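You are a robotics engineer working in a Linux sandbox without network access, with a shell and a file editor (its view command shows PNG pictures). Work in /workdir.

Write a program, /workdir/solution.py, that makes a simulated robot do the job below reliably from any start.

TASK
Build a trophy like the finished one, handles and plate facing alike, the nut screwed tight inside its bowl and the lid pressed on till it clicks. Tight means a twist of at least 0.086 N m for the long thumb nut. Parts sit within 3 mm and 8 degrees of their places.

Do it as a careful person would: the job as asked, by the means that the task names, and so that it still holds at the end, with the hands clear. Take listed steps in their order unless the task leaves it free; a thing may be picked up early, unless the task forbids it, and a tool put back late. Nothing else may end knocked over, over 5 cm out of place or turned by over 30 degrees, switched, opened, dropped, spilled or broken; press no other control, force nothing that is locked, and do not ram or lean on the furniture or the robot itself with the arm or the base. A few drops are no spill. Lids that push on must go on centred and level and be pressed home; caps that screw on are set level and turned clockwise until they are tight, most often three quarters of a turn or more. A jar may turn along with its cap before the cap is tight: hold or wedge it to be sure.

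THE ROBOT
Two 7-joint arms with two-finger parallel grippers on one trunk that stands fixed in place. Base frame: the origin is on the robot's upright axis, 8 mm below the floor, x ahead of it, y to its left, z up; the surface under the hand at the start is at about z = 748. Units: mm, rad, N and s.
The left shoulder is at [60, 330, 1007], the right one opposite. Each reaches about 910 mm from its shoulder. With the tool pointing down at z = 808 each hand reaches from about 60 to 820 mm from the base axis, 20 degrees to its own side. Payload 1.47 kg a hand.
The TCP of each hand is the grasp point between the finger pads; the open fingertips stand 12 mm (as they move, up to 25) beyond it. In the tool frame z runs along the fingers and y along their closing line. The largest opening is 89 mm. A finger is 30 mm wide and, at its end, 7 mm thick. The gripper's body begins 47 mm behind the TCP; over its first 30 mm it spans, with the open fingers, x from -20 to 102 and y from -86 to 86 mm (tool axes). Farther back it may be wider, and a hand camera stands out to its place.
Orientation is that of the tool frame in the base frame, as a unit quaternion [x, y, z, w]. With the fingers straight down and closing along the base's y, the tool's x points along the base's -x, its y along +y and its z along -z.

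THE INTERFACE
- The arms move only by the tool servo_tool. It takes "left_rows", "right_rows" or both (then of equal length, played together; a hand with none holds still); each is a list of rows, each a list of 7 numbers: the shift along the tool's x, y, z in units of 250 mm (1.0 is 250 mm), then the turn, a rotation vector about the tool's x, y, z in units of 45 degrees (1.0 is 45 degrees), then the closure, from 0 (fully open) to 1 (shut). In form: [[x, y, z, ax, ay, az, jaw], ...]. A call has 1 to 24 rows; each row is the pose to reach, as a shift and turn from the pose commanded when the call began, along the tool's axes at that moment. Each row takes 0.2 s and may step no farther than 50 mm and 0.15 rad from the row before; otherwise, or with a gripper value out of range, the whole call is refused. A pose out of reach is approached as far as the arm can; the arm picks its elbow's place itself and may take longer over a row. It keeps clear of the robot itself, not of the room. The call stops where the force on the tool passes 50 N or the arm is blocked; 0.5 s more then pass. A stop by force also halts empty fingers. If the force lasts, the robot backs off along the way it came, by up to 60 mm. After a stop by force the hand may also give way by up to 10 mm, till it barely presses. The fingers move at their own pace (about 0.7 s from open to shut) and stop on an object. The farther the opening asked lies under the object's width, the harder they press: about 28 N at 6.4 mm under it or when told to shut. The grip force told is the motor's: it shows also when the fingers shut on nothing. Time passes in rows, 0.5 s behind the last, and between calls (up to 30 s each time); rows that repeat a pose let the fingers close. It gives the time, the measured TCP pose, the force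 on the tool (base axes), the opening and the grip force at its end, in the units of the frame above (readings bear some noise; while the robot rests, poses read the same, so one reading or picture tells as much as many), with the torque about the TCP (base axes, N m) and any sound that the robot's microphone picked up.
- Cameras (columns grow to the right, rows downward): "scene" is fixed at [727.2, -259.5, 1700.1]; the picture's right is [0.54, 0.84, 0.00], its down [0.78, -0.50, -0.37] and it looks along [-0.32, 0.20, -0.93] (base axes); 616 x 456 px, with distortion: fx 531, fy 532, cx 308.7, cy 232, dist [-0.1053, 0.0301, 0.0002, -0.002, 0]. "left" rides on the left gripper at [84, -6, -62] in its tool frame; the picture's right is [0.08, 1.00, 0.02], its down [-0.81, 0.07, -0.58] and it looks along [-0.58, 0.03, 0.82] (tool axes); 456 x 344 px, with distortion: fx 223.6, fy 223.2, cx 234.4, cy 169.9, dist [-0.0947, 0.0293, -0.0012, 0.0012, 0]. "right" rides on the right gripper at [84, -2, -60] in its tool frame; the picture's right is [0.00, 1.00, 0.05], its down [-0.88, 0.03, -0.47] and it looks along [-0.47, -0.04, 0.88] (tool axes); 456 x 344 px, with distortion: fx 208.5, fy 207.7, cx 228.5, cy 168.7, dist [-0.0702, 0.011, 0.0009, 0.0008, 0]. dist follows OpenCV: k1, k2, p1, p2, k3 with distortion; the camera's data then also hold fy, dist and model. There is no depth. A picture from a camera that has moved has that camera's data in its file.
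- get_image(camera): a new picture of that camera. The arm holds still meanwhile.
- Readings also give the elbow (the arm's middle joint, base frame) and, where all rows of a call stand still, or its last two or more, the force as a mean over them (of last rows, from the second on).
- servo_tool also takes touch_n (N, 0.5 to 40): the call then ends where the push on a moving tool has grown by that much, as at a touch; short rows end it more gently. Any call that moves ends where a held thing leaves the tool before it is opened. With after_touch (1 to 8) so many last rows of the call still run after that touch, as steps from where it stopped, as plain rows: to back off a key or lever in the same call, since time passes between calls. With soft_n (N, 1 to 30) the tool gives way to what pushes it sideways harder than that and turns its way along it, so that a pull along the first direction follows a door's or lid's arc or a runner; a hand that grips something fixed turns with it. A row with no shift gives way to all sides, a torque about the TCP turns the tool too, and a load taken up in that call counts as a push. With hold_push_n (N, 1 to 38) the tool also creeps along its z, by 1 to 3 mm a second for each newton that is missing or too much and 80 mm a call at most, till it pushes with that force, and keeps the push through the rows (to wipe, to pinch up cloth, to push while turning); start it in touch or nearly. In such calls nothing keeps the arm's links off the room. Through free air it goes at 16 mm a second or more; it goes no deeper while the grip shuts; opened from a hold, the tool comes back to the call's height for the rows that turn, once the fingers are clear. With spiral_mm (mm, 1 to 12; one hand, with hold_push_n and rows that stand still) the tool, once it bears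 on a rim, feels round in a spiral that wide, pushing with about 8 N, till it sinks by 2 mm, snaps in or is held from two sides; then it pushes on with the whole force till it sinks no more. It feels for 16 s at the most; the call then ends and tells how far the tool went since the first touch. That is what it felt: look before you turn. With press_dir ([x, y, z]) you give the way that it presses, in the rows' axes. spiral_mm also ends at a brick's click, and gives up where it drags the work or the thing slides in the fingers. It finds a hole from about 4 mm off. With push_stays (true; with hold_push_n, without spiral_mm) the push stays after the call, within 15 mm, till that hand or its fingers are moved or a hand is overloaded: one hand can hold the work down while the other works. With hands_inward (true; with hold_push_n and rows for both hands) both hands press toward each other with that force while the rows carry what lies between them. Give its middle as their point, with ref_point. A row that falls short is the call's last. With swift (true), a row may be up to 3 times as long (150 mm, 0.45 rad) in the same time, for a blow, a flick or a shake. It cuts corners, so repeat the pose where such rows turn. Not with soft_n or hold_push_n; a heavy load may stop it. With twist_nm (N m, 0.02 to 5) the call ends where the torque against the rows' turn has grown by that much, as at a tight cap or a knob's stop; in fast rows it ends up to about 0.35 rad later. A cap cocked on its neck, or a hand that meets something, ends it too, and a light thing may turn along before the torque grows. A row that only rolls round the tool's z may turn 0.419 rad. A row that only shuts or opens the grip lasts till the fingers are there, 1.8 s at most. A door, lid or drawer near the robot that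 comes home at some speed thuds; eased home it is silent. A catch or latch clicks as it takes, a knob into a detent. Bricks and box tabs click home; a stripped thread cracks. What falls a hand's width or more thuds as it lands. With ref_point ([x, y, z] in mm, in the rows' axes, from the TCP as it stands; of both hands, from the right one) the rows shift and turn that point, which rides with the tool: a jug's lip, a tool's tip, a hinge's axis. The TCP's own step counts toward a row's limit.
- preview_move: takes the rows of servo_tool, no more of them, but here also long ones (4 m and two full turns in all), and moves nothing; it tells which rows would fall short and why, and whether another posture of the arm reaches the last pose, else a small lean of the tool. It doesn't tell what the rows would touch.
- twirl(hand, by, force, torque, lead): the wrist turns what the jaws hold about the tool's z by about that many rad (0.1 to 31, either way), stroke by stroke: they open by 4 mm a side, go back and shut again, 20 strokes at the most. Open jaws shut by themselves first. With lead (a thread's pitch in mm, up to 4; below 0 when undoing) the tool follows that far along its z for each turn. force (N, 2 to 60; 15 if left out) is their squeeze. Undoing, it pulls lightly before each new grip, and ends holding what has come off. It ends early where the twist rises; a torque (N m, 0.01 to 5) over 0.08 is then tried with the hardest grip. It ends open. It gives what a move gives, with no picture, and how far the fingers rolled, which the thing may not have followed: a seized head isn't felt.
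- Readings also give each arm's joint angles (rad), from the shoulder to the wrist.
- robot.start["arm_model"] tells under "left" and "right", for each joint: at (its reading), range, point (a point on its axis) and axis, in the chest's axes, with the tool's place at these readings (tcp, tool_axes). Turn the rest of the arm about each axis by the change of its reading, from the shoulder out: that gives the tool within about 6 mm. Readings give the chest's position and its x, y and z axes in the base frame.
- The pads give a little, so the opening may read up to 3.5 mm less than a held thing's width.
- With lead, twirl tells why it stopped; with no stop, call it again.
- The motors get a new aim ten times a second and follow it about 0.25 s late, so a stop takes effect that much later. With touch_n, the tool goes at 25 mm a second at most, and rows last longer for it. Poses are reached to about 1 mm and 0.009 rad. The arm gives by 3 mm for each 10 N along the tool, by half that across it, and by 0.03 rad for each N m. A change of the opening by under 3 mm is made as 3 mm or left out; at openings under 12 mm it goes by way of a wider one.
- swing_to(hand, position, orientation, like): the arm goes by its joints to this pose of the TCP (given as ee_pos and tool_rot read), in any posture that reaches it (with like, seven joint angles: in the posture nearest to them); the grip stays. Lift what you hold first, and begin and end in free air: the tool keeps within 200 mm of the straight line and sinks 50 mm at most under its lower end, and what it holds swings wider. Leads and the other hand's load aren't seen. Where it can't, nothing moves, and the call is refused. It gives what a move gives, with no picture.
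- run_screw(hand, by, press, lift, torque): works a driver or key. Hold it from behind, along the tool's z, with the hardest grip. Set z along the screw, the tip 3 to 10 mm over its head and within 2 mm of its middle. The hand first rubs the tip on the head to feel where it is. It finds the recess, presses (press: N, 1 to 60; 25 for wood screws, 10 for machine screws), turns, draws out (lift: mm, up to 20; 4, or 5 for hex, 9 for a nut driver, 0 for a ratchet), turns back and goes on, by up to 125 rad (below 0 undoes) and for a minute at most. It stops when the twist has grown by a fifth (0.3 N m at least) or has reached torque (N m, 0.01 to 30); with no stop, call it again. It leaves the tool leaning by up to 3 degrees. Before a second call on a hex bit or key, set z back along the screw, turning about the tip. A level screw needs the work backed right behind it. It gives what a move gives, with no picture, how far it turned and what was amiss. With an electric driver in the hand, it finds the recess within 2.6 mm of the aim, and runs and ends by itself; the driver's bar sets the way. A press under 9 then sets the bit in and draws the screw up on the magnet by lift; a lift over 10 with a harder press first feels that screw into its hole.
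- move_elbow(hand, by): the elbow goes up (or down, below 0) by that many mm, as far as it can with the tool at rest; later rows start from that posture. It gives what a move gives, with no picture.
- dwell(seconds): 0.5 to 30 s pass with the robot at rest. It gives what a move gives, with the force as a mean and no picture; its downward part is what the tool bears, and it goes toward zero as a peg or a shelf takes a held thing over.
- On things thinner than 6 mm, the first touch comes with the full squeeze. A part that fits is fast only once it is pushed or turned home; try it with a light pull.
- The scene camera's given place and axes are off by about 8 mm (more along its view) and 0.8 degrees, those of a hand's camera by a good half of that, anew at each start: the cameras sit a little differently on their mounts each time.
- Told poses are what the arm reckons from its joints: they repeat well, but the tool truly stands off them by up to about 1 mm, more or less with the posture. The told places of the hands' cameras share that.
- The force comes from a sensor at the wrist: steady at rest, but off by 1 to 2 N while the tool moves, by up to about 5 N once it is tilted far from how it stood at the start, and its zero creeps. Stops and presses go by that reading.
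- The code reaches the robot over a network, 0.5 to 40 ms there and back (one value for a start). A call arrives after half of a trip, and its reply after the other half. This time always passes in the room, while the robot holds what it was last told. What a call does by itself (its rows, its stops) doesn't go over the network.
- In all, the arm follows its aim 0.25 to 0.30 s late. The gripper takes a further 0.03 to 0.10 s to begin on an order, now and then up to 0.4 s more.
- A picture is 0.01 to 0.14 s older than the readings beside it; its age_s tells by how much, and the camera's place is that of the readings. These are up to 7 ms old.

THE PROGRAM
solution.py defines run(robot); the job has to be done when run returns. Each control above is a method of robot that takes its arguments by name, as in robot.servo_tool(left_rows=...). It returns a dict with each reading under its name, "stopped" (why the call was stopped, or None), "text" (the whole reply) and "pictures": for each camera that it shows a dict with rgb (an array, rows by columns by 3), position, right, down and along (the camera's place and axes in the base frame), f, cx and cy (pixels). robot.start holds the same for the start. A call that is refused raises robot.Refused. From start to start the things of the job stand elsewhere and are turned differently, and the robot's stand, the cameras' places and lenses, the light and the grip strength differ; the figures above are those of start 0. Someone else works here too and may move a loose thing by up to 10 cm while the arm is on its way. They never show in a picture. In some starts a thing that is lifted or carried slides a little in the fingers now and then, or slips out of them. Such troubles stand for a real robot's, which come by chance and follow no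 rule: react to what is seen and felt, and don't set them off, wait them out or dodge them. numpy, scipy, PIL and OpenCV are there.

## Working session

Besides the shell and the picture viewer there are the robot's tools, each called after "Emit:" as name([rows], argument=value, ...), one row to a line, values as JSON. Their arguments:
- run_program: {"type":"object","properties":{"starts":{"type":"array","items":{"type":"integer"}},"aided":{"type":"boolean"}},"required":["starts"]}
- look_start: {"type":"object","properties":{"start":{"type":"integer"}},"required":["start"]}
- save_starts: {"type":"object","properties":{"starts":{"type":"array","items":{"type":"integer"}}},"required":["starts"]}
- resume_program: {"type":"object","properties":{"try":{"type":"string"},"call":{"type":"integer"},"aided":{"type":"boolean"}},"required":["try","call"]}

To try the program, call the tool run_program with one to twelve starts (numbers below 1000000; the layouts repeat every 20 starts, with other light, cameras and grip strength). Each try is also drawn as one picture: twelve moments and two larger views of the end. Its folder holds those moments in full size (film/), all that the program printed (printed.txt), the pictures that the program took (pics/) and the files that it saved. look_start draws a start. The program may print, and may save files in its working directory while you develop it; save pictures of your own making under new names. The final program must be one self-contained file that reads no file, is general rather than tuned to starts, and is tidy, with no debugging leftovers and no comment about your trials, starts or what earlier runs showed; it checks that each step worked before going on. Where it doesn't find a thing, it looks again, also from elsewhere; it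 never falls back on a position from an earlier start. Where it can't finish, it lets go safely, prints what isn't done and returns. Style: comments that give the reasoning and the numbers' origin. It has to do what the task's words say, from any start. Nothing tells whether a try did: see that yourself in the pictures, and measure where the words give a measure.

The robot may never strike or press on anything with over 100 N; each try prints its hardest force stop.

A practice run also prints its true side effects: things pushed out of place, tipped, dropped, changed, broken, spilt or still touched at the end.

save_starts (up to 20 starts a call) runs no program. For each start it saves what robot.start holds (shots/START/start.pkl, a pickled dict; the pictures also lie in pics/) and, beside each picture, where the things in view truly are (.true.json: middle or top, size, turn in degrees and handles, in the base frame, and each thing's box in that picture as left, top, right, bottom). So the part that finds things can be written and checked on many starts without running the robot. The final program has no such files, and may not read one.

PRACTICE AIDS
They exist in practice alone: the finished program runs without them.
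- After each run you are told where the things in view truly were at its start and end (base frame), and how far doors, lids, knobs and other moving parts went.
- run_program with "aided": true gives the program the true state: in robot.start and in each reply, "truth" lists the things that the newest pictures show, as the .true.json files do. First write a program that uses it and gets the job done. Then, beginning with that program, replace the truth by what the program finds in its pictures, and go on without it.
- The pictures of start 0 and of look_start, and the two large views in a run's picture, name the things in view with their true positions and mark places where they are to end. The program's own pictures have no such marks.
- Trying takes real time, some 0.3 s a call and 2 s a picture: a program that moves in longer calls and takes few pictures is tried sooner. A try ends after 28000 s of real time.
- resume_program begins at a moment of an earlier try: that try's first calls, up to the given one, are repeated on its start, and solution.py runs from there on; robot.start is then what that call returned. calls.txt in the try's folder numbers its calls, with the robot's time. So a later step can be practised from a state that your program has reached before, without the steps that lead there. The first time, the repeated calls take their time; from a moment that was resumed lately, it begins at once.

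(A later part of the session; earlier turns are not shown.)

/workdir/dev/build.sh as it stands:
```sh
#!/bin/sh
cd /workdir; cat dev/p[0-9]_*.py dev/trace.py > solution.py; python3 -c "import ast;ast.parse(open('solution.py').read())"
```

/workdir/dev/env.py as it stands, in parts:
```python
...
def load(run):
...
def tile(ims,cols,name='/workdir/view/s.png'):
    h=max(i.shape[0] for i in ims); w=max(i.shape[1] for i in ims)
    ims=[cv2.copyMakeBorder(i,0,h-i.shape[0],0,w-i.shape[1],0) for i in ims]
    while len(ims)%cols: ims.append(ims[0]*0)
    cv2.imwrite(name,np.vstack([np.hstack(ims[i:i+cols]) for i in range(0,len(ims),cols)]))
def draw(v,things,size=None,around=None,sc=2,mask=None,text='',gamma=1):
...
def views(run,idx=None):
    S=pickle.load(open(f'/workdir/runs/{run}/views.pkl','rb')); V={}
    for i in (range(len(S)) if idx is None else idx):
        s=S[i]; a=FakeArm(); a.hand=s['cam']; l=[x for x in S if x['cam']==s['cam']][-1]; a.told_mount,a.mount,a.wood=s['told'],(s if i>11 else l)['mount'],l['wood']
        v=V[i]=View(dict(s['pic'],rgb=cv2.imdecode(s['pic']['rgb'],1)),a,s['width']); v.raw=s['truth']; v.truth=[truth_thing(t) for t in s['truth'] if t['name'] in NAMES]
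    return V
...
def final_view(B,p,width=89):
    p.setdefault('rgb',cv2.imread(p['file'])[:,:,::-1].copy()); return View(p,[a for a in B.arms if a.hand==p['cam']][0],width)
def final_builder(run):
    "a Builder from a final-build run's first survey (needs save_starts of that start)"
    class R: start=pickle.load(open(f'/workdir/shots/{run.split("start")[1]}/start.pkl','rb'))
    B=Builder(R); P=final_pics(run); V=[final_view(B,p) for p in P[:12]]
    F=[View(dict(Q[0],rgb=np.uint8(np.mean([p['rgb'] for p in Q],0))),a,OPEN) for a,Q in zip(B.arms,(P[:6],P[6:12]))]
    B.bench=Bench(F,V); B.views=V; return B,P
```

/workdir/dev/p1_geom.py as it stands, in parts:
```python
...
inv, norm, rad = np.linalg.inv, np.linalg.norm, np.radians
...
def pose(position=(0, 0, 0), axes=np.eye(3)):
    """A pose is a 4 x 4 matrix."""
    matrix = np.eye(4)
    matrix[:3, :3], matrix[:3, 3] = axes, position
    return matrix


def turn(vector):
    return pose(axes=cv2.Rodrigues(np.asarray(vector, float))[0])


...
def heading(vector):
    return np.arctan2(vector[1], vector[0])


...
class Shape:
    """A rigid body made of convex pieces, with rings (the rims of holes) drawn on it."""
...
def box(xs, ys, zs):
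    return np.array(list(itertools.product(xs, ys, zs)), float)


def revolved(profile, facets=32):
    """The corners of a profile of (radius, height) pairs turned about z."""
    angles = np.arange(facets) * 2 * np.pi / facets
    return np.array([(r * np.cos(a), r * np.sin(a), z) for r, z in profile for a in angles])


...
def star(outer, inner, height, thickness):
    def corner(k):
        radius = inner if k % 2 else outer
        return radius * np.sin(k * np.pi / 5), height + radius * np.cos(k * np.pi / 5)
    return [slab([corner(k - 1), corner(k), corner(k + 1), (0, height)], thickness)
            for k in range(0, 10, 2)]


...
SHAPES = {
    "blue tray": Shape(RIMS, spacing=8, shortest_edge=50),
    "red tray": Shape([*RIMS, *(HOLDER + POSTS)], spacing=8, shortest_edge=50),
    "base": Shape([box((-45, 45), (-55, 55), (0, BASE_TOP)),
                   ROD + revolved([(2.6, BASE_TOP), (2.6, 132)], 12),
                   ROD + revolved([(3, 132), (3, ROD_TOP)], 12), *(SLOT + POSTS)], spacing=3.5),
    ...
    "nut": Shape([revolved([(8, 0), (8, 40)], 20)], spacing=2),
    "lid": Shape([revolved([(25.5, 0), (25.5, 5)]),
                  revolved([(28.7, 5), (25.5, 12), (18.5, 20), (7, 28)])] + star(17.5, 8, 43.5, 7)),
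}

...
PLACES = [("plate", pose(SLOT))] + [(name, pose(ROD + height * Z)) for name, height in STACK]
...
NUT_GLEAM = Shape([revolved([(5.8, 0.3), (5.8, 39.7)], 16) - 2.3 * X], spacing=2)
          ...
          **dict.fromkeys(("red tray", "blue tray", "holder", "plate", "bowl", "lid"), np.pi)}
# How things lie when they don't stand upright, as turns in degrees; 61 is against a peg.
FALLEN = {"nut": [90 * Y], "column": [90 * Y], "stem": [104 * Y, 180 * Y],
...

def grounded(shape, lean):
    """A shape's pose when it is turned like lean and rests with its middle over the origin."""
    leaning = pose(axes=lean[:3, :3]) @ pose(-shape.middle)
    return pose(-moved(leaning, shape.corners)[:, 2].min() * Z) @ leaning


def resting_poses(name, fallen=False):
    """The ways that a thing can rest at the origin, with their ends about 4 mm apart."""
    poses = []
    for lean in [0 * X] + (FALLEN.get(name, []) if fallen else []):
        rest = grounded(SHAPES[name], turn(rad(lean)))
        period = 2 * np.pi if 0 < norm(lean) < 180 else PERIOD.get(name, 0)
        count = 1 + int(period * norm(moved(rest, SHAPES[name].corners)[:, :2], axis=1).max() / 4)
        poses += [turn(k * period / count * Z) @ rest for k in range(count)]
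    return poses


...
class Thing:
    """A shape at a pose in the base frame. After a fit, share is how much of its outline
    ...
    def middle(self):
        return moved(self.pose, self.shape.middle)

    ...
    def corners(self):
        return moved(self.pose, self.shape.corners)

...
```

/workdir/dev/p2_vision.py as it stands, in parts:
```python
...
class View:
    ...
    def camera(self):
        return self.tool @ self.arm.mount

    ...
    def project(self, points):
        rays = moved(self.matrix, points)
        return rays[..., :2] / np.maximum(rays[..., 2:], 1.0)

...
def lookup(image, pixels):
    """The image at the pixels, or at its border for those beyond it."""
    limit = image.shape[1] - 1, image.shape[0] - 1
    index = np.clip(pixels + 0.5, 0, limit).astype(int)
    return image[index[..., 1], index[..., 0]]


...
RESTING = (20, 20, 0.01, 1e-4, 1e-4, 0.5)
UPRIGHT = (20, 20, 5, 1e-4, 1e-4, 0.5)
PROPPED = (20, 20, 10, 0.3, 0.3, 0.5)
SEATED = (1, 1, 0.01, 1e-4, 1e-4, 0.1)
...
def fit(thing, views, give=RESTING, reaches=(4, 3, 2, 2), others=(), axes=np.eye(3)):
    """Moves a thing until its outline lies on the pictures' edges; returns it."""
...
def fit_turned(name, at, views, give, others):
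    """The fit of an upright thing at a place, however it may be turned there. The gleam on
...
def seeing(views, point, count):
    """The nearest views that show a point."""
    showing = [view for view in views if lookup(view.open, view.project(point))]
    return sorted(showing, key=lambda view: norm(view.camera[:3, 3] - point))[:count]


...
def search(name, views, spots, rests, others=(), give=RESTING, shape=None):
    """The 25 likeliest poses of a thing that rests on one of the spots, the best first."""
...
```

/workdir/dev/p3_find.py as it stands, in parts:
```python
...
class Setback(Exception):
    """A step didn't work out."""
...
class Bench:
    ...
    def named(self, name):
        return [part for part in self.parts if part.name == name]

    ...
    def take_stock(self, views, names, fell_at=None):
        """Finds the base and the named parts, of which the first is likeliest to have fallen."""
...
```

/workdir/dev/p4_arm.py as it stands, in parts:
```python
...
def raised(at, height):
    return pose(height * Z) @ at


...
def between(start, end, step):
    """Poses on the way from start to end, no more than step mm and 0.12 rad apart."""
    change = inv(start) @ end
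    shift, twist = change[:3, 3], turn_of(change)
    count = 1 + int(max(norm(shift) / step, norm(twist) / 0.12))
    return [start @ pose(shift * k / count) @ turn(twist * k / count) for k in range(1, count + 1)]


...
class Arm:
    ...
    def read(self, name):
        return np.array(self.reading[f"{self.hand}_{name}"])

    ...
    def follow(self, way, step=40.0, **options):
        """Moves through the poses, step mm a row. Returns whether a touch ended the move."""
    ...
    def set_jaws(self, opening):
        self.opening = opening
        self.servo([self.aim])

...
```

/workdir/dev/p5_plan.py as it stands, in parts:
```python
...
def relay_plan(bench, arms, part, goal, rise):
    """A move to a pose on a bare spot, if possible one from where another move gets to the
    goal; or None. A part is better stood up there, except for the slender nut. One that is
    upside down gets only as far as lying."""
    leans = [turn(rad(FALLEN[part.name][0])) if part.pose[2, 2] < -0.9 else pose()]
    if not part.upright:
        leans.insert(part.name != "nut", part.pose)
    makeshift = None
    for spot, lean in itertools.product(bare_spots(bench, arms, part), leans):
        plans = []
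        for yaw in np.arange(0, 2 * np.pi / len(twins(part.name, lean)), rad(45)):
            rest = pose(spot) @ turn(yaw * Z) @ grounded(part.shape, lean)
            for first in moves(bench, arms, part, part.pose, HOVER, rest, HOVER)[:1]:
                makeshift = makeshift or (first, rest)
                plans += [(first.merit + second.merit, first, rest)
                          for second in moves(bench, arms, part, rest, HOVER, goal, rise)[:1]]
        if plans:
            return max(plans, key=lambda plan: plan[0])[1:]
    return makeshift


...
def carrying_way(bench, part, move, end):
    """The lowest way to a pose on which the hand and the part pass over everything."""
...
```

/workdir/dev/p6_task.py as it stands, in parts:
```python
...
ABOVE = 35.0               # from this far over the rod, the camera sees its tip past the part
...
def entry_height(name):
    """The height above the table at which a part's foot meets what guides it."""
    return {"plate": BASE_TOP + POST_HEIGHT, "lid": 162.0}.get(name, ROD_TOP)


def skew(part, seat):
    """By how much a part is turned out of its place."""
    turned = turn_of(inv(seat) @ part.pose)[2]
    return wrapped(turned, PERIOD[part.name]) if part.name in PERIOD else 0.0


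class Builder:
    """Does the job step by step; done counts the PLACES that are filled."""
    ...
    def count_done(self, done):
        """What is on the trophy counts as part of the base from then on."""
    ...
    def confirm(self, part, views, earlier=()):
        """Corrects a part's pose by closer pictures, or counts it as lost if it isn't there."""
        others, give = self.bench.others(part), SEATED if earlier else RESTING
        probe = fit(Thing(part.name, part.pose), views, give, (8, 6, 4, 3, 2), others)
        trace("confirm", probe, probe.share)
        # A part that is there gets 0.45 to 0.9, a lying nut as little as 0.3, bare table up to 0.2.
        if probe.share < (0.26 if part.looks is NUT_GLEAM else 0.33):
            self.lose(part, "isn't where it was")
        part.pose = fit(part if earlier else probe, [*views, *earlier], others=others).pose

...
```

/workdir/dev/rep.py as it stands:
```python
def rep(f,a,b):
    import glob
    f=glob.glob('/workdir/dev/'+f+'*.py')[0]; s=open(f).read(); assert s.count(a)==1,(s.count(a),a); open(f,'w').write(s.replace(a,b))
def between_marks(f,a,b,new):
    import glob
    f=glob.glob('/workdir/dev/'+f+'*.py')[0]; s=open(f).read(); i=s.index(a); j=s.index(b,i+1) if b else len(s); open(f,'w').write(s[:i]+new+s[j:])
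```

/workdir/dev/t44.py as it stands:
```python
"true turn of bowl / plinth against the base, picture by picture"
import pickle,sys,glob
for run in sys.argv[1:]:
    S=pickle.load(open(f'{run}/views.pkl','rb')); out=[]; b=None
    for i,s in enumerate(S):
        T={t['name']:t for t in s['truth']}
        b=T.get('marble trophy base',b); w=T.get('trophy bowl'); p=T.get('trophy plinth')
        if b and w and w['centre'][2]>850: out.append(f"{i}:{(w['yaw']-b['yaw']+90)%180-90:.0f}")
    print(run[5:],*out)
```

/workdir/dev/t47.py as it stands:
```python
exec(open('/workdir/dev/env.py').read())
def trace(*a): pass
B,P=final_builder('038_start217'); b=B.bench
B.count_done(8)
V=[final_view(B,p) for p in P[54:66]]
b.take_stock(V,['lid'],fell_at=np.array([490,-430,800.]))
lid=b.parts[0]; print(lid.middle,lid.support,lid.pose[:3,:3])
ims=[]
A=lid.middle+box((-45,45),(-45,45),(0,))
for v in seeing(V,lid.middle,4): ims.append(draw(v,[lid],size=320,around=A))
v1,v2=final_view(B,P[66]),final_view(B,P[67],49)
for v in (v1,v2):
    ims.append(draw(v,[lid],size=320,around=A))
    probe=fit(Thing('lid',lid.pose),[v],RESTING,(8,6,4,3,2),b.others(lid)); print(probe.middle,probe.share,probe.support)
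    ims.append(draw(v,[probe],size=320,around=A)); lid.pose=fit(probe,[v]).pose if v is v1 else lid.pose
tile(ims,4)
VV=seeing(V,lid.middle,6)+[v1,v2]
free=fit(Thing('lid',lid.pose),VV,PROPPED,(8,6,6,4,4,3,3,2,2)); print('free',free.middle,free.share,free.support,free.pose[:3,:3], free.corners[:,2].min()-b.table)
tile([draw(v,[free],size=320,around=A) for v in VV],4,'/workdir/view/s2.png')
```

```bash
cd /workdir && export OMP_NUM_THREADS=1 OPENBLAS_NUM_THREADS=1; cat > /tmp/e.py <<'EOF'
exec(open('/workdir/dev/rep.py').read())
between_marks('p1','# How things lie when they','\n\ndef grounded','''# How things lie when they don't stand upright, as degrees about their x, y and z in turn. 61 is
# against a peg; the lid can roll by 20 either way, till a second point of its star bears.
FALLEN = {"nut": [90 * Y], "column": [90 * Y], "stem": [104 * Y, 180 * Y],
          "plate": [90 * X, 61 * X], "lid": [(114, 0, roll) for roll in (0, 18, -18)]}


def tipped(angles):
    return pose(axes=Rotation.from_euler("XYZ", angles, degrees=True).as_matrix())
''')
rep('p1','''        rest = grounded(SHAPES[name], turn(rad(lean)))
''','''        rest = grounded(SHAPES[name], tipped(lean))
''')
rep('p5','turn(rad(FALLEN[part.name][0]))','tipped(FALLEN[part.name][0])')
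rep('p6','''        # A part that is there gets 0.45 to 0.9, a lying nut as little as 0.3, bare table up to 0.2.
        if probe.share < (0.26 if part.looks is NUT_GLEAM else 0.33):''','''        # A standing part gets 0.45 to 0.9, a lying one as little as 0.28, bare table up to 0.2.
        if probe.share < (0.33 if part.upright else 0.25):''')
EOF
python3 /tmp/e.py && python3 dev/t47.py; cat > dev/f_droprest.py <<'EOF'

# ---- fault injection: drop some parts (not the plate) once on their way
_thread0=Builder.thread; _D=dict(rng=None,seen=set())
def _thread(self,part,move,place):
    if _D['rng'] is None: _D['rng']=np.random.default_rng(int(self.bench.table*1000))
    rng=_D['rng']; first=self.done not in _D['seen']; _D['seen'].add(self.done)
    if not first or rng.uniform()>=_P[part.name]: return _thread0(self,part,move,place)
    arm=move.arm; entry=entry_height(part.name)-place[2,3]
    way=carrying_way(self.bench,part,move,raised(self.bench.base.pose@place@move.twin@move.hold,entry+ABOVE))
    poses=[at for ends in zip([arm.aim]+way,way) for at in between(*ends,30)]
    k=int(rng.uniform(0,1)**2*len(poses)*0.6); arm.follow(poses[:k+1],30); arm.opening=max(move.width+4,12)
    trace('DROP',part.name,k,len(poses),(arm.aim@inv(move.hold))[2,3]-self.bench.table)
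    arm.follow(poses[k:k+2],30); arm.set_jaws(0); raise Setback('dropped')
Builder.thread=_thread
_P=dict(plate=0,lid=1,column=.4,stem=.4,plinth=.15,collar=.1,bowl=.3,nut=.3)
EOF
```

```text
[ 520.79 -473.06  761.2 ] 0.42334094641885545 [[-0.12  0.39  0.91]
 [ 0.95  0.31 -0.  ]
 [-0.28  0.87 -0.41]]
[ 518.   -473.05  761.21] 0.6173117948447637 0.5997239407363762
[ 514.43 -473.31  761.21] 0.47368503026542774 0.4846210722467974
free [ 520.46 -472.95  763.39] 0.5029754498560924 0.5060982099881965 [[-0.15  0.37  0.92]
 [ 0.94  0.35  0.01]
 [-0.32  0.86 -0.4 ]] 1.935691212082702
```

View /workdir/view/s.png

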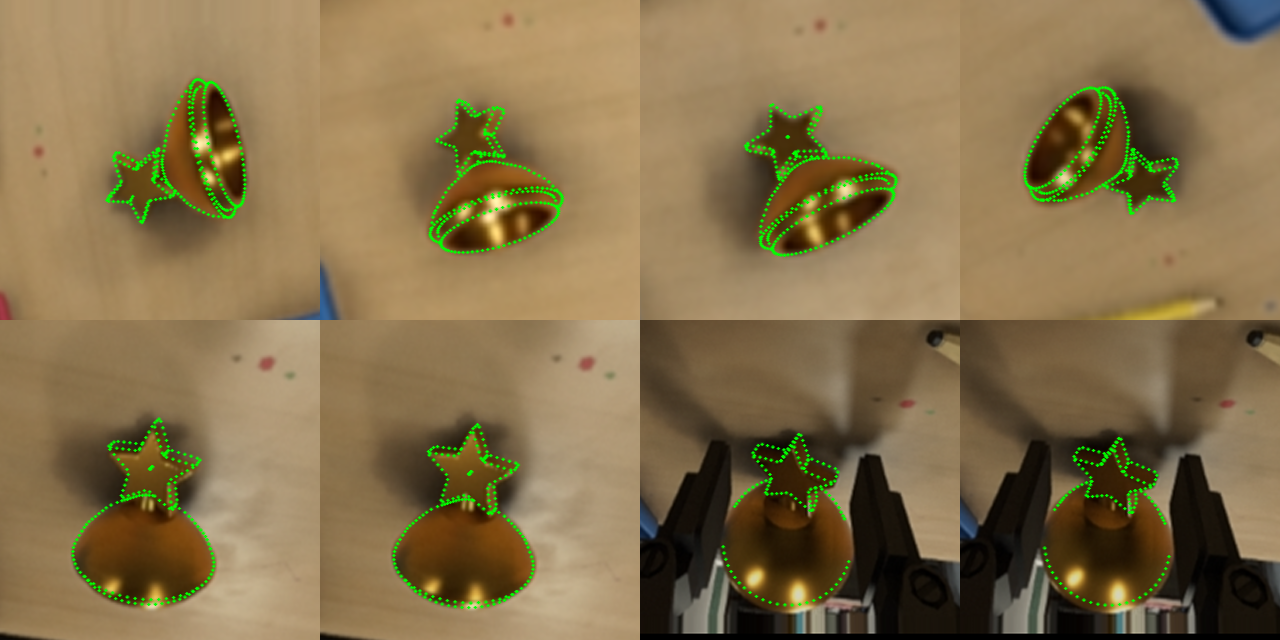

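```bash
cd /workdir && export OMP_NUM_THREADS=1 OPENBLAS_NUM_THREADS=1; cat > dev/t49.py <<'EOF'
exec(open('/workdir/dev/env.py').read())
def trace(*a): pass
B,P=final_builder('038_start217'); b=B.bench; print('table',b.table,'base',b.base.middle)
up=b.named('lid')[0]; print('upright',up.middle,up.support)
VU=seeing(B.views,up.middle,8); VU2=[final_view(B,P[52]),final_view(B,P[53],23)]
B.count_done(8)
V=[final_view(B,p) for p in P[54:66]]
b.take_stock(V,['lid'],fell_at=np.array([490,-430,800.]))
lid=b.parts[0]
VV=seeing(V+[final_view(B,p) for p in P[68:80]+P[82:94]],lid.middle,16); C=[final_view(B,P[66]),final_view(B,P[67],49)]
def mk(sp=25.5,r0=28.7,z0=5,r1=25.5,r2=18.5,r3=7,z3=28,so=17.5,si=8,sh=43.5,ring=0):
    return Shape([revolved([(sp,0),(sp,z0)]),revolved([(r0,z0),(r1,12),(r2,20),(r3,z3)])]+star(so,si,sh,7),[(ring,0,-1)] if ring else [])
def score(s):
    t=fit(Thing('lid',lid.pose,s),VV+C,PROPPED,(4,3,2,2)); u=fit(Thing('lid',up.pose,s),VU+VU2,UPRIGHT,(4,3,2,2))
    return t,u
par=dict(sp=25.5,r0=28.7,z0=5,r1=25.5,r2=18.5,r3=7,z3=28,so=17.5,si=8,sh=43.5)
t,u=score(mk(**par)); best=t.support+u.support; print(t.support,u.support)
for step in (1,1,.5):
    for k in par:
        for d in (step,-step):
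            q=dict(par); q[k]+=d; t,u=score(mk(**q))
            if t.support+u.support>best: best,par=t.support+u.support,q; break
    t,u=score(mk(**par)); print(par,t.support,u.support,t.corners[:,2].min()-b.table,u.corners[:,2].min()-b.table,np.degrees(np.arccos(t.pose[2,2])))
A=lid.middle+box((-36,36),(-36,36),(0,))
W=[VV[0],VV[3],VV[6],C[0]]
tile([draw(v,[],size=320,around=A) for v in W]+[draw(v,[t],size=320,around=A) for v in W],4)
EOF
python3 dev/t49.py
```

```text
table 745.4380910177703 base [562.2  -81.7  819.78]
upright [ 470.92 -447.43  775.94] 0.634843357379339
0.4620960081107408 0.7014456539874014
{'sp': 24.5, 'r0': 28.7, 'z0': 6, 'r1': 25.5, 'r2': 18.5, 'r3': 8, 'z3': 28, 'so': 16.5, 'si': 9, 'sh': 42.5} 0.5536730657026994 0.7227045831923368 1.634165615310053 0.9367309492769209 115.34232405325363
{'sp': 23.5, 'r0': 28.7, 'z0': 6, 'r1': 25.5, 'r2': 18.5, 'r3': 8, 'z3': 28, 'so': 16.5, 'si': 9, 'sh': 42.5} 0.56814131448862 0.7244140579485547 1.7340623325947035 0.9258197839565128 115.59409216147677
{'sp': 23.0, 'r0': 28.7, 'z0': 6.5, 'r1': 25.5, 'r2': 18.5, 'r3': 8.5, 'z3': 28, 'so': 16.5, 'si': 9, 'sh': 42.5} 0.5795963831000449 0.720309949871982 1.5543441873045367 0.782209541613156 115.58846058461857
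```

View /workdir/view/s.png

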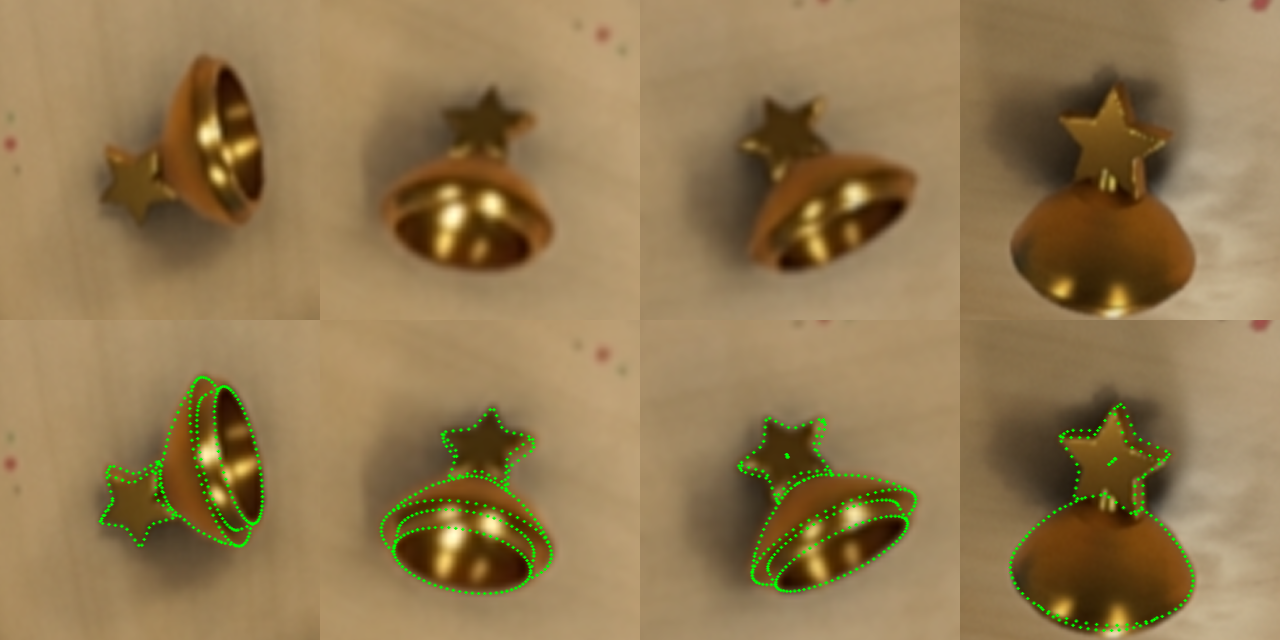

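```bash
cd /workdir && export OMP_NUM_THREADS=1 OPENBLAS_NUM_THREADS=1; python3 - <<'EOF'
import json
for t in json.load(open('/workdir/shots/217/pics/000_scene.true.json')) if isinstance(json.load(open('/workdir/shots/217/pics/000_scene.true.json')),list) else json.load(open('/workdir/shots/217/pics/000_scene.true.json'))['things']:
    if 'troph' in t['name'] or 'lid' in t['name'] or 'nut' in t['name']: print(t['name'],t['size'])
EOF
cat > dev/t50.py <<'EOF'
exec(open('/workdir/dev/env.py').read())
def trace(*a): pass
B,P=final_builder('038_start217'); b=B.bench
up=b.named('lid')[0]; VU=seeing(B.views,up.middle,8); VU2=[final_view(B,P[52]),final_view(B,P[53],23)]
B.count_done(8)
S=[[final_view(B,p) for p in P[k:k+12]] for k in (54,68,82)]
b.take_stock(S[0],['lid'],fell_at=np.array([490,-430,800.])); lid=b.parts[0]
S=[seeing(V,lid.middle,8) for V in S]+[[final_view(B,P[66])],[final_view(B,P[67],49)]]
D=[(28.7, 5), (25.5, 12), (18.5, 20), (7, 28)]; D2=[(29, 6), (25.5, 12), (18.5, 20), (8, 28)]; D3=[(29.5, 6), (26, 12), (19, 20), (8, 28)]
for nm,s in dict(old=Shape([revolved([(25.5,0),(25.5,5)]),revolved(D)]+star(17.5,8,43.5,7)),
  taper=Shape([revolved([(23,0),(25.5,5)]),revolved(D)]+star(17.5,8,43.5,7)),
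  ring=Shape([revolved([(25.5,0),(25.5,5)]),revolved(D)]+star(17.5,8,43.5,7),[(23,0,-1)]),
  one=Shape([revolved([(23,0)]+D)]+star(17.5,8,43.5,7)),
  one2=Shape([revolved([(23,0)]+D2)]+star(17.5,8,43.5,7)),
  one2s=Shape([revolved([(23,0)]+D2)]+star(17.5,8.7,43,7)),
  taper2s=Shape([revolved([(23,0),(25.5,6)]),revolved(D2)]+star(17.5,8.7,43,7)),
  one3s=Shape([revolved([(23,0)]+D3)]+star(17.5,8.7,43,7)),
  ).items():
    at=pose((*lid.middle[:2],b.table))@grounded(s,lid.pose)
    r=[fit(Thing('lid',at,s),V,RESTING,(6,4,3,2,2)) for V in S]; u=[fit(Thing('lid',up.pose,s),V,RESTING,(6,4,3,2,2)) for V in (VU,VU2[:1],VU2[1:])]
    print(nm,np.array([t.support for t in r]),np.array([t.middle[0] for t in r]),np.array([t.support for t in u]),np.array([t.middle[1] for t in u]))
EOF
python3 dev/t50.py
```

```text
marble trophy base [90.0, 110.0, 149.0]
trophy plate [62.0, 3.0, 32.0]
trophy plinth [54.0, 54.0, 14.0]
trophy collar [42.0, 40.0, 8.0]
trophy column [32.0, 30.0, 42.0]
trophy collar [42.0, 40.0, 8.0]
trophy stem [34.0, 34.0, 24.0]
trophy bowl [91.0, 58.0, 36.0]
long thumb nut [16.0, 16.0, 40.0]
star lid [58.0, 58.0, 61.0]
red trophy parts tray [210.0, 170.0, 18.0]
blue trophy parts tray [210.0, 170.0, 14.0]
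finished trophy [92.0, 110.0, 218.0]
old [0.43 0.43 0.47 0.6  0.44] [520.72 520.87 520.8  518.03 515.05] [0.64 0.81 0.78] [-447.51 -447.6  -447.8 ]
taper [0.46 0.47 0.5  0.55 0.44] [520.44 520.6  520.48 517.91 515.05] [0.64 0.81 0.78] [-447.47 -447.6  -447.8 ]
ring [0.46 0.47 0.51 0.6  0.44] [520.45 520.59 520.5  518.03 515.05] [0.64 0.81 0.78] [-447.51 -447.6  -447.8 ]
one [0.5  0.5  0.55 0.55 0.44] [520.27 520.46 520.32 517.91 515.06] [0.64 0.81 0.78] [-447.47 -447.6  -447.8 ]
one2 [0.53 0.54 0.58 0.58 0.55] [520.25 520.31 520.25 518.62 516.14] [0.62 0.81 0.8 ] [-447.3  -447.54 -447.8 ]
one2s [0.56 0.57 0.61 0.58 0.56] [520.05 520.11 520.06 518.69 516.62] [0.64 0.82 0.81] [-447.34 -447.54 -447.72]
taper2s [0.52 0.52 0.56 0.58 0.56] [520.23 520.28 520.2  518.7  516.63] [0.63 0.82 0.81] [-447.34 -447.54 -447.72]
one3s [0.54 0.56 0.61 0.61 0.57] [520.04 520.04 519.99 519.07 517.8 ] [0.58 0.76 0.86] [-447.21 -447.65 -447.93]
```

Emit:
save_starts(starts=[209,218,219,206,200])

```text
shots/209: start.pkl, pics/000_scene.true.json, pics/000_right.true.json, pics/000_left.true.json
shots/218: start.pkl, pics/000_scene.true.json, pics/000_right.true.json, pics/000_left.true.json
shots/219: start.pkl, pics/000_scene.true.json, pics/000_right.true.json, pics/000_left.true.json
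shots/206: start.pkl, pics/000_scene.true.json, pics/000_right.true.json, pics/000_left.true.json
shots/200: start.pkl, pics/000_scene.true.json, pics/000_right.true.json, pics/000_left.true.json
```

```bash
cd /workdir && export OMP_NUM_THREADS=1 OPENBLAS_NUM_THREADS=1; cat > /tmp/e.py <<'EOF'
exec(open('/workdir/dev/rep.py').read())
rep('p1','''    "lid": Shape([revolved([(25.5, 0), (25.5, 5)]),
                  revolved([(28.7, 5), (25.5, 12), (18.5, 20), (7, 28)])] + star(17.5, 8, 43.5, 7)),
''','''    "lid": Shape([revolved([(23, 0), (29, 6), (25.5, 12), (18.5, 20), (8, 28)])]
                 + star(17.5, 8.7, 43, 7)),
''')
EOF
python3 /tmp/e.py; cat > dev/t51.py <<'EOF'
"bowl's yaw in each picture of a final-build run"
exec(open('/workdir/dev/env.py').read())
def trace(*a): pass
B,P=final_builder(sys.argv[1]); b=B.bench; B.count_done(6); base=b.base
print('base yaw',np.degrees(heading(base.pose[:3,0])))
ims=[]
for i,p in list(enumerate(P))[-int(sys.argv[2]):]:
    v=final_view(B,p,30); at=base.pose@PLACES[6][1]
    if not lookup(v.framed,v.project(at[:3,3])): continue
    bb=fit(copy.copy(base),[v],RESTING,(8,6,4,3,2))
    t=fit_turned('bowl',bb.pose@PLACES[6][1],[v],SEATED,[bb])
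    print(i,p['file'][-13:],round(norm(v.camera[:3,3]-t.middle)),round(t.support,2),round(np.degrees(skew(t,at)),1),'base',round(bb.support,2),round(np.degrees(skew(bb,base.pose)),1))
    ims.append(draw(v,[t],size=210,around=t.middle+box((-45,45),(-45,45),(0,)),text=str(i)))
tile(ims,6)
EOF
python3 dev/t51.py 036_start209 16
```

```text
base yaw 133.56996317122372
56 279_right.png 167 0.12 46.4 base 0.74 -0.3
57 287_right.png 166 0.73 -3.0 base 0.68 -0.3
58 /292_left.png 178 0.69 -3.4 base 0.67 -0.1
59 /296_left.png 123 0.63 -3.6 base 0.65 -0.0
60 /304_left.png 200 0.7 0.3 base 0.65 -0.3
65 329_right.png 77 0.68 1.2 base 0.4 31.7
66 338_right.png 218 0.67 0.8 base 0.65 -0.2
67 /343_left.png 181 0.61 0.3 base 0.56 0.2
70 379_right.png 195 0.47 4.7 base 0.62 -0.6
71 389_right.png 195 0.5 7.0 base 0.62 -0.7
```

```bash
cd /workdir && export OMP_NUM_THREADS=1 OPENBLAS_NUM_THREADS=1; cat > dev/t52.py <<'EOF'
import pickle,glob,re,sys,numpy as np
for r in sorted(sum((glob.glob(f'/workdir/runs/{k}_*') for k in sys.argv[1:]),[])):
    try: T=open(r+'/trace.txt').read(); S=pickle.load(open(r+'/views.pkl','rb'))
    except Exception: continue
    m=re.search(r'#(\d+) twirled.*?\[([^\]]*)\]',T)
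    if not m: continue
    i=int(m[1])
    def yaw(rng):
        for k in rng:
            if 0<=k<len(S):
                d={t['name']:t for t in S[k]['truth'] or []}
                if 'trophy bowl' in d and 'marble trophy base' in d: return round((d['trophy bowl']['yaw']-d['marble trophy base']['yaw']+90)%180-90,1),round((d['trophy plinth']['yaw']-d['marble trophy base']['yaw']+45)%90-45,1) if 'trophy plinth' in d else None,round(d['marble trophy base']['yaw'],1)
    F=re.findall(r'F\[([^\]]*)\]',T[:m.start()])[-3:]
    print(r[-12:],yaw(range(i-1,i-3,-1)),yaw(range(i,i+8)),m[2],'|'.join(' '.join(f.split()) for f in F))
EOF
python3 dev/t52.py 032 033 034 035 037
```

```text
032_start120 (0.0, 0.0, -94.0) (0.0, 0.0, -94.0)  1.   0.4 -0.1 -0.2 -0.1 0.3|-0.3 0.4 0.1|-0.4 -0.2 0.1
032_start121 (0.0, 1.0, -5.0) (0.0, 1.0, -5.0) -0.1 -0.1  3.3 -0.4 1. 0.2|-0.6 1.3 0.2|-0.4 1.4 0.4
032_start122 (0.0, 0.0, -14.0) (0.0, 0.0, -14.0) -0.3  0.1 -0.4 -0.2 -0.1 0.1|-0.2 -0.4 0.5|-0.2 -0.2 0.7
032_start123 (0.0, 0.0, 56.0) (0.0, 0.0, 56.0) 0.4 0.6 0.3 -1.6 1.2 5.1|0. -0.1 0.1|-0.1 -0.3 0.1
032_start124 (0.0, 0.0, -130.0) (0.0, 0.0, -130.0)  0.7  0.4 -0.5 -1.7 1.5 3.|0.1 0.2 -0.7|0.1 0.2 -0.4
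032_start126 (-1.0, 0.0, -149.0) (-1.0, 0.0, -149.0) -0.1 -0.1 -1.3 -2.1 -0.9 4.6|0.2 -0.2 -0.2|-0.2 -0.2 -0.2
032_start130 (-1.0, -1.0, -164.0) (-1.0, -1.0, -164.0) -1.  -0.4 -0.4 -1.3 2.3 4.8|0.4 -0.1 0.3|0.3 0.2 0.5
032_start132 (-1.0, -1.0, -151.0) (-1.0, -1.0, -151.0) -0.1 -0.8 -1.4 -1.3 0.9 4.4|1. 0.4 -0.4|0.2 0.3 -0.4
032_start135 (-1.0, -1.0, 140.0) (-1.0, -1.0, 140.0)  0.  -0.5  0.9 -2.1 1. 4.6|0.1 0.4 -0.4|-0.1 0.3 -0.2
032_start136 (0.0, 0.0, 93.0) (0.0, 0.0, 93.0)  0.1  0.2 -2.2 -0.9 0.6 3.8|0.5 -0.4 0.1|0.6 -0.6 -0.4
032_start138 (0.0, 0.0, -59.0) (0.0, 0.0, -59.0) -0.4 -0.9 -4.1 -4.1 -0.3 3.8|-0.2 0.7 0.|-0.3 0.3 0.1
033_start134 (1.0, 0.0, -128.0) (1.0, 0.0, -128.0) -0.8  0.1  0.1 -1.1 2.7 5.|-0.1 -0.3 0.2|0.2 0. 0.3
033_start140 (0.0, 0.0, -99.0) (0.0, 0.0, -99.0) -0.6  0.1  1.2 -0.7 0.3 0.6|-0.2 0.3 0.|-0.6 0. 0.
033_start147 (0.0, 0.0, -172.0) (0.0, 0.0, -172.0) -0.6  0.   1.3 0.2 0.2 0.3|0.1 0.2 0.3|0. 0.2 0.2
033_start148 (0.0, 1.0, 159.0) (0.0, 1.0, 159.0) -0.1 -0.4  1.  -1.3 -0.4 3.8|-0.1 0.1 0.|-0.6 0.3 0.3
033_start149 (0.0, 0.0, 134.0) (0.0, 0.0, 134.0) -0.6  0.5 -1.1 -1.7 -1.8 4.1|-0.1 -0.1 0.4|0.1 0. 0.5
033_start151 (0.0, 1.0, -1.0) (0.0, 1.0, -1.0) 0.3 0.5 0.7 -1.8 0.8 4.7|0. -0.5 -0.3|-0.1 -0.3 -0.4
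033_start153 (-1.0, 0.0, 75.0) (-1.0, 0.0, 75.0) -0.3  0.1  1.9 -0.5 0.1 -0.3|-0.2 0. 0.|0.1 -0.1 -0.1
033_start154 (-1.0, 0.0, -128.0) (-1.0, 0.0, -128.0) -0.3 -2.   1.3 -2.3 2.2 4.5|0.1 0.5 0.2|0.2 0.3 0.2
033_start157 (0.0, 0.0, -114.0) (0.0, 0.0, -114.0) -0.   0.3  1.5 0.3 -0.3 -0.5|0.4 -0.4 -0.5|0.4 -0.1 -0.5
033_start159 (0.0, 0.0, 54.0) (0.0, 0.0, 54.0) -0.   1.  -0.7 -2.3 1.1 4.5|0. 0.4 0.2|0. 0.2 0.1
034_start145 (0.0, 1.0, 11.0) (0.0, 1.0, 11.0)  0.2  0.8 -2.2 -0.3 -0.3 0.9|0. -0.5 0.9|-0.1 -0.6 0.7
034_start160 (-1.0, 0.0, -100.0) (-1.0, 0.0, -100.0) -0.9 -0.4  0.7 -2.1 -1. 4.3|0.1 0. -0.1|-0.3 -0.1 -0.2
034_start161 (-1.0, 0.0, -5.0) (-1.0, 0.0, -5.0) -0.3  0.3  1.6 -0.1 0.8 -1.1|-0.3 0.8 -1.4|-0.4 1.1 -1.2
034_start162 (0.0, 0.0, -14.0) (0.0, 0.0, -14.0) -0.3 -0.2  0.4 -0.1 0. 0.1|0. 0.3 0.1|0. 0. -0.1
034_start163 (0.0, 0.0, 57.0) (0.0, 0.0, 57.0) 0.  0.8 1.5 -1.5 1. 4.|-0.5 -0.2 0.4|-0.2 0. 0.4
034_start164 (-1.0, 0.0, -130.0) (-1.0, 0.0, -130.0) -0.6 -0.2  1.8 -1.4 1.9 3.4|0.1 0.8 -0.6|0.7 1.2 -0.6
034_start165 (1.0, 0.0, 11.0) (1.0, 0.0, 11.0)  0.3 -0.7 -1.9 -1.2 0. 4.1|0.1 -0.8 0.1|0.2 -1. 0.5
034_start166 (0.0, 0.0, -150.0) (0.0, 0.0, -150.0) -0.6 -0.4  1.5 -2.8 0. 4.7|-0.8 0. 0.2|-1. 0.2 0.3
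034_start170 (-1.0, 0.0, -164.0) (-1.0, 0.0, -164.0) -0.8 -0.9  0.3 -1.6 1.7 3.3|-0.3 0.7 0.2|-0.6 1. 0.2
034_start172 (0.0, 0.0, -151.0) (0.0, 0.0, -151.0) -0.4  0.3  2.1 -0.2 0.2 0.5|-0.4 -0.1 0.4|-0.4 -0.1 0.3
034_start176 (1.0, 0.0, 93.0) (1.0, 0.0, 93.0) -0.4  0.6  0.1 0.5 0.2 0.7|0.7 0. 1.|0.7 0.3 0.8
034_start178 (0.0, 0.0, -59.0) (0.0, 0.0, -59.0) -0.2 -0.5  3.2 -0.6 0.2 3.5|-0.2 0.4 -0.4|-0.5 0.5 -0.2
035_start162 (4.0, 0.0, -14.0) (4.0, 0.0, -14.0) -0.2 -0.3  0.7 0. 0. 0.|-0.3 0. -0.1|0.3 0.1 -0.2
035_start167 (0.0, 0.0, -172.0) (0.0, 0.0, -172.0) -1.9  1.2 -0.9 -2.9 -2.1 4.8|0.1 -0.6 0.5|0. -0.5 0.5
035_start168 (0.0, 1.0, 155.0) (0.0, 1.0, 155.0) -0.5 -0.9  1.2 -3.3 0.6 4.2|-0.2 0.3 -0.3|-0.2 0.2 -0.1
035_start169 (0.0, -1.0, 133.0) (0.0, -1.0, 133.0) -0.3 -0.1 -0.2 -1.9 2.1 4.5|-0.2 0.7 -1.2|-0.3 0.9 -1.1
035_start171 (0.0, 0.0, -1.0) (0.0, 0.0, -1.0) -0.7  0.4  0.9 -1.8 2. 4.1|-0.5 0.4 0.3|-0.7 0.9 0.2
035_start173 (0.0, 0.0, 75.0) (0.0, 0.0, 75.0) 0.7 0.3 0.4 0. 0. 4.2|0. 0.1 1.3|0.3 0.4 1.5
035_start174 (0.0, 0.0, -128.0) (0.0, 0.0, -128.0) -0.3  0.6 -0.7 0. -0.6 0.2|-0.3 -0.3 0.1|-0.3 -0.4 0.1
035_start175 (1.0, 0.0, 139.0) (1.0, 0.0, 139.0) -0.5 -0.4 -0.8 -1.6 -0.1 4.8|0.3 -0.6 -0.2|0.5 -0.7 -0.3
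035_start177 (0.0, 0.0, -114.0) (0.0, 0.0, -114.0) -1.6 -0.3 -0.2 -0.4 0.4 -0.4|-0.1 0.3 -0.6|-0.2 0.4 -0.1
035_start178 (0.0, 0.0, -59.0) (0.0, 0.0, -59.0) -1.  -0.3 -0.2 -1.9 -0.8 4.6|-0.3 0.6 -0.3|-0.6 0.8 -0.7
035_start179 (0.0, 0.0, 53.0) (0.0, 0.0, 53.0) -0.  -0.2  3.3 -2.4 0.4 4.6|-0.5 -0.1 0.3|-0.4 -0.3 0.2
035_start183 (1.0, 0.0, 56.0) (1.0, 0.0, 56.0) -0.1 -0.2 -0.4 -2. 2.4 4.6|0. 1.2 -0.2|-0.3 0.8 -0.3
037_start189 (-1.0, -1.0, 134.0) (-1.0, -1.0, 134.0) -0.1 -0.4  3.3 -0.1 0.6 -0.4|0. 0.6 -0.4|-0.2 0.3 -0.4
037_start200 (0.0, 0.0, -99.0) (0.0, 0.0, -99.0) -0.3 -0.8 -0.7 -0.1 0.4 0.|-0.1 0.4 0.1|0. 0.6 0.
037_start206 (0.0, 0.0, -150.0) (0.0, 0.0, -150.0) -0.4  0.2 -0.6 -4.2 0.8 5.1|0.1 0.1 0.1|0. -0.1 0.
037_start209 (0.0, 1.0, 133.0) (0.0, 1.0, 133.0) 0.1 0.8 0.7 0.8 -0.2 0.2|0.8 -0.3 0.1|0.9 -0.2 0.
```

```bash
cd /workdir && export OMP_NUM_THREADS=1 OPENBLAS_NUM_THREADS=1; grep -B12 -A3 twirled runs/035_start162/trace.txt | cut -c1-230; python3 dev/t44.py runs/035_start162 | cut -c1-600; cat runs/038_start218/printed.txt; sed -n 25,50p runs/038_start218/calls.txt | tr '\n' ';'
```

```text
    . 469.9 l [473.6  76.5 955.3] e[-0.1  0.2 10.7] r5 F[-0.1  0.2  0.8] w0.0 q[ 0.5  0.1  0.1  2.  -0.   1.1 -0.2] ['touch_n'] ['stopped in row 9 (left hand): the force on the tool changed by as much as was asked; the commanded p
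    . 471.1 l [474.1  76.3 955.3] e[ 0.4  0.  10.7] r5 F[-0.3  0.4  0.6] w0.0 q[ 0.5  0.1  0.1  2.  -0.   1.1 -0.2] ['touch_n'] ['stopped in row 3 (left hand): the force on the tool changed by as much as was asked; the commanded p
471 #50 gap 6.39
    . 471.9 l [473.7  76.5 963.6] e[-0.   0.2 -0. ] r3 F[ 0.   0.  -0.3] w0.0 q[ 0.5  0.1  0.1  2.  -0.   1.1 -0.2]  
    . 473.0 l [473.7  76.5 963.6] e[-0.   0.2 -0. ] r3 F[-0.1  0.2 -0.3] w34.1 q[ 0.5  0.1  0.1  2.  -0.   1.1 -0.2]  
    . 474.8 l [473.8  76.3 943.1] e[0.1 0.  0.1] r3 F[-0.1  0.1  0. ] w34.1 q[ 0.5  0.1  0.1  2.  -0.   1.  -0.2] ['touch_n'] 
    . 476.0 l [473.7  76.3 942.8] e[-0.   0.  -0.2] r3 F[-0.2 -0.1  0. ] w16.1 q[ 0.5  0.1  0.1  2.  -0.   1.  -0.2]  
476 #50 gripped 16.10 27.8
    . 477.5 l [473.7  76.3 942.8] e[-0.   0.  -0.2] r3 F[-1.6  0.9  3.5] w16.1 q[ 0.5  0.1  0.1  2.  -0.   1.  -0.2] ['hold_push_n'] 
    . 537.8 l [473.9  75.8 939.8] e[ 0.2 -0.5 -3. ] r2449 F[0. 0. 0.] w24.4 q[ 0.2  0.1  0.3  2.  -0.1  1.  -2.6]  ['fingers rolled: 18.151', 'strokes: 7']
    . 605.6 l [473.4  76.  937.3] e[-0.5  0.2 -2.5] r13 F[-0.3  0.  -0.1] w24.4 q[ 0.2  0.1  0.4  2.  -0.   1.  -2.6]  ['fingers rolled: 18.85', 'strokes: 7']
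    . 626.8 l [473.5  76.  937.3] e[0.1 0.  0. ] r2895 F[ 0.3  0.1 -0.2] w24.4 q[ 0.3  0.1  0.2  2.  -0.   1.   0.7]  ['fingers rolled: 0.524', 'strokes: 2', 'stopped: the twist at the wrist rose to the torque asked for']
627 #50 twirled the twist at the wrist rose to the torque asked for [-0.2 -0.3  0.7]
    . 628.0 l [473.7  75.8 963.2] e[-0.  -0.5 -0.4] r2 F[ 0.   0.3 -0.1] w24.4 q[ 0.3  0.1  0.2  2.  -0.   1.1  0.7]  
    . 629.0 l [473.7  75.8 963.2] e[-0.  -0.5 -0.4] r2 F[0.2 0.5 0.2] w0.0 q[ 0.3  0.1  0.2  2.  -0.   1.1  0.7]  
    . 631.9 l [474.1  75.8 949.1] e[ 0.4 -0.5  4.5] r2 F[0.  0.2 0.8] w0.0 q[ 0.3  0.1  0.2  2.  -0.   1.1  0.7] ['touch_n'] ['stopped in row 12 (left hand): the force on the tool changed by as much as was asked; the commanded pos
035_start162 42:4 43:4 44:4 45:4 46:4 47:4 48:4 49:4 50:4 51:4 52:4 53:4 54:4
The trophy is built: the nut is tight and the lid has clicked.
25 37.1 s get_image;26 42.7 s swing_to;27 42.8 s get_image;28 77.3 s swing_to;29 78.8 s servo_tool;30 78.9 s get_image;31 80.4 s servo_tool;32 82.6 s servo_tool;33 82.6 s get_image;34 83.8 s servo_tool;35 85.1 s servo_tool;36 89.2 s servo_tool;37 90.6 s servo_tool;38 91.5 s servo_tool;39 92.5 s servo_tool;40 93.8 s servo_tool;41 93.8 s get_image;42 96.3 s servo_tool;43 99.1 s swing_to;44 101.1 s servo_tool;45 101.1 s get_image;46 103.0 s servo_tool;47 104.6 s swing_to;48 107.8 s swing_to;49 109.9 s servo_tool;50 110.7 s servo_tool;
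```

```bash
cd /workdir && sh dev/build.sh && cat dev/f_droprest.py >> solution.py && python3 -c "import ast;ast.parse(open('solution.py').read())"
```

```text
(no output)
```

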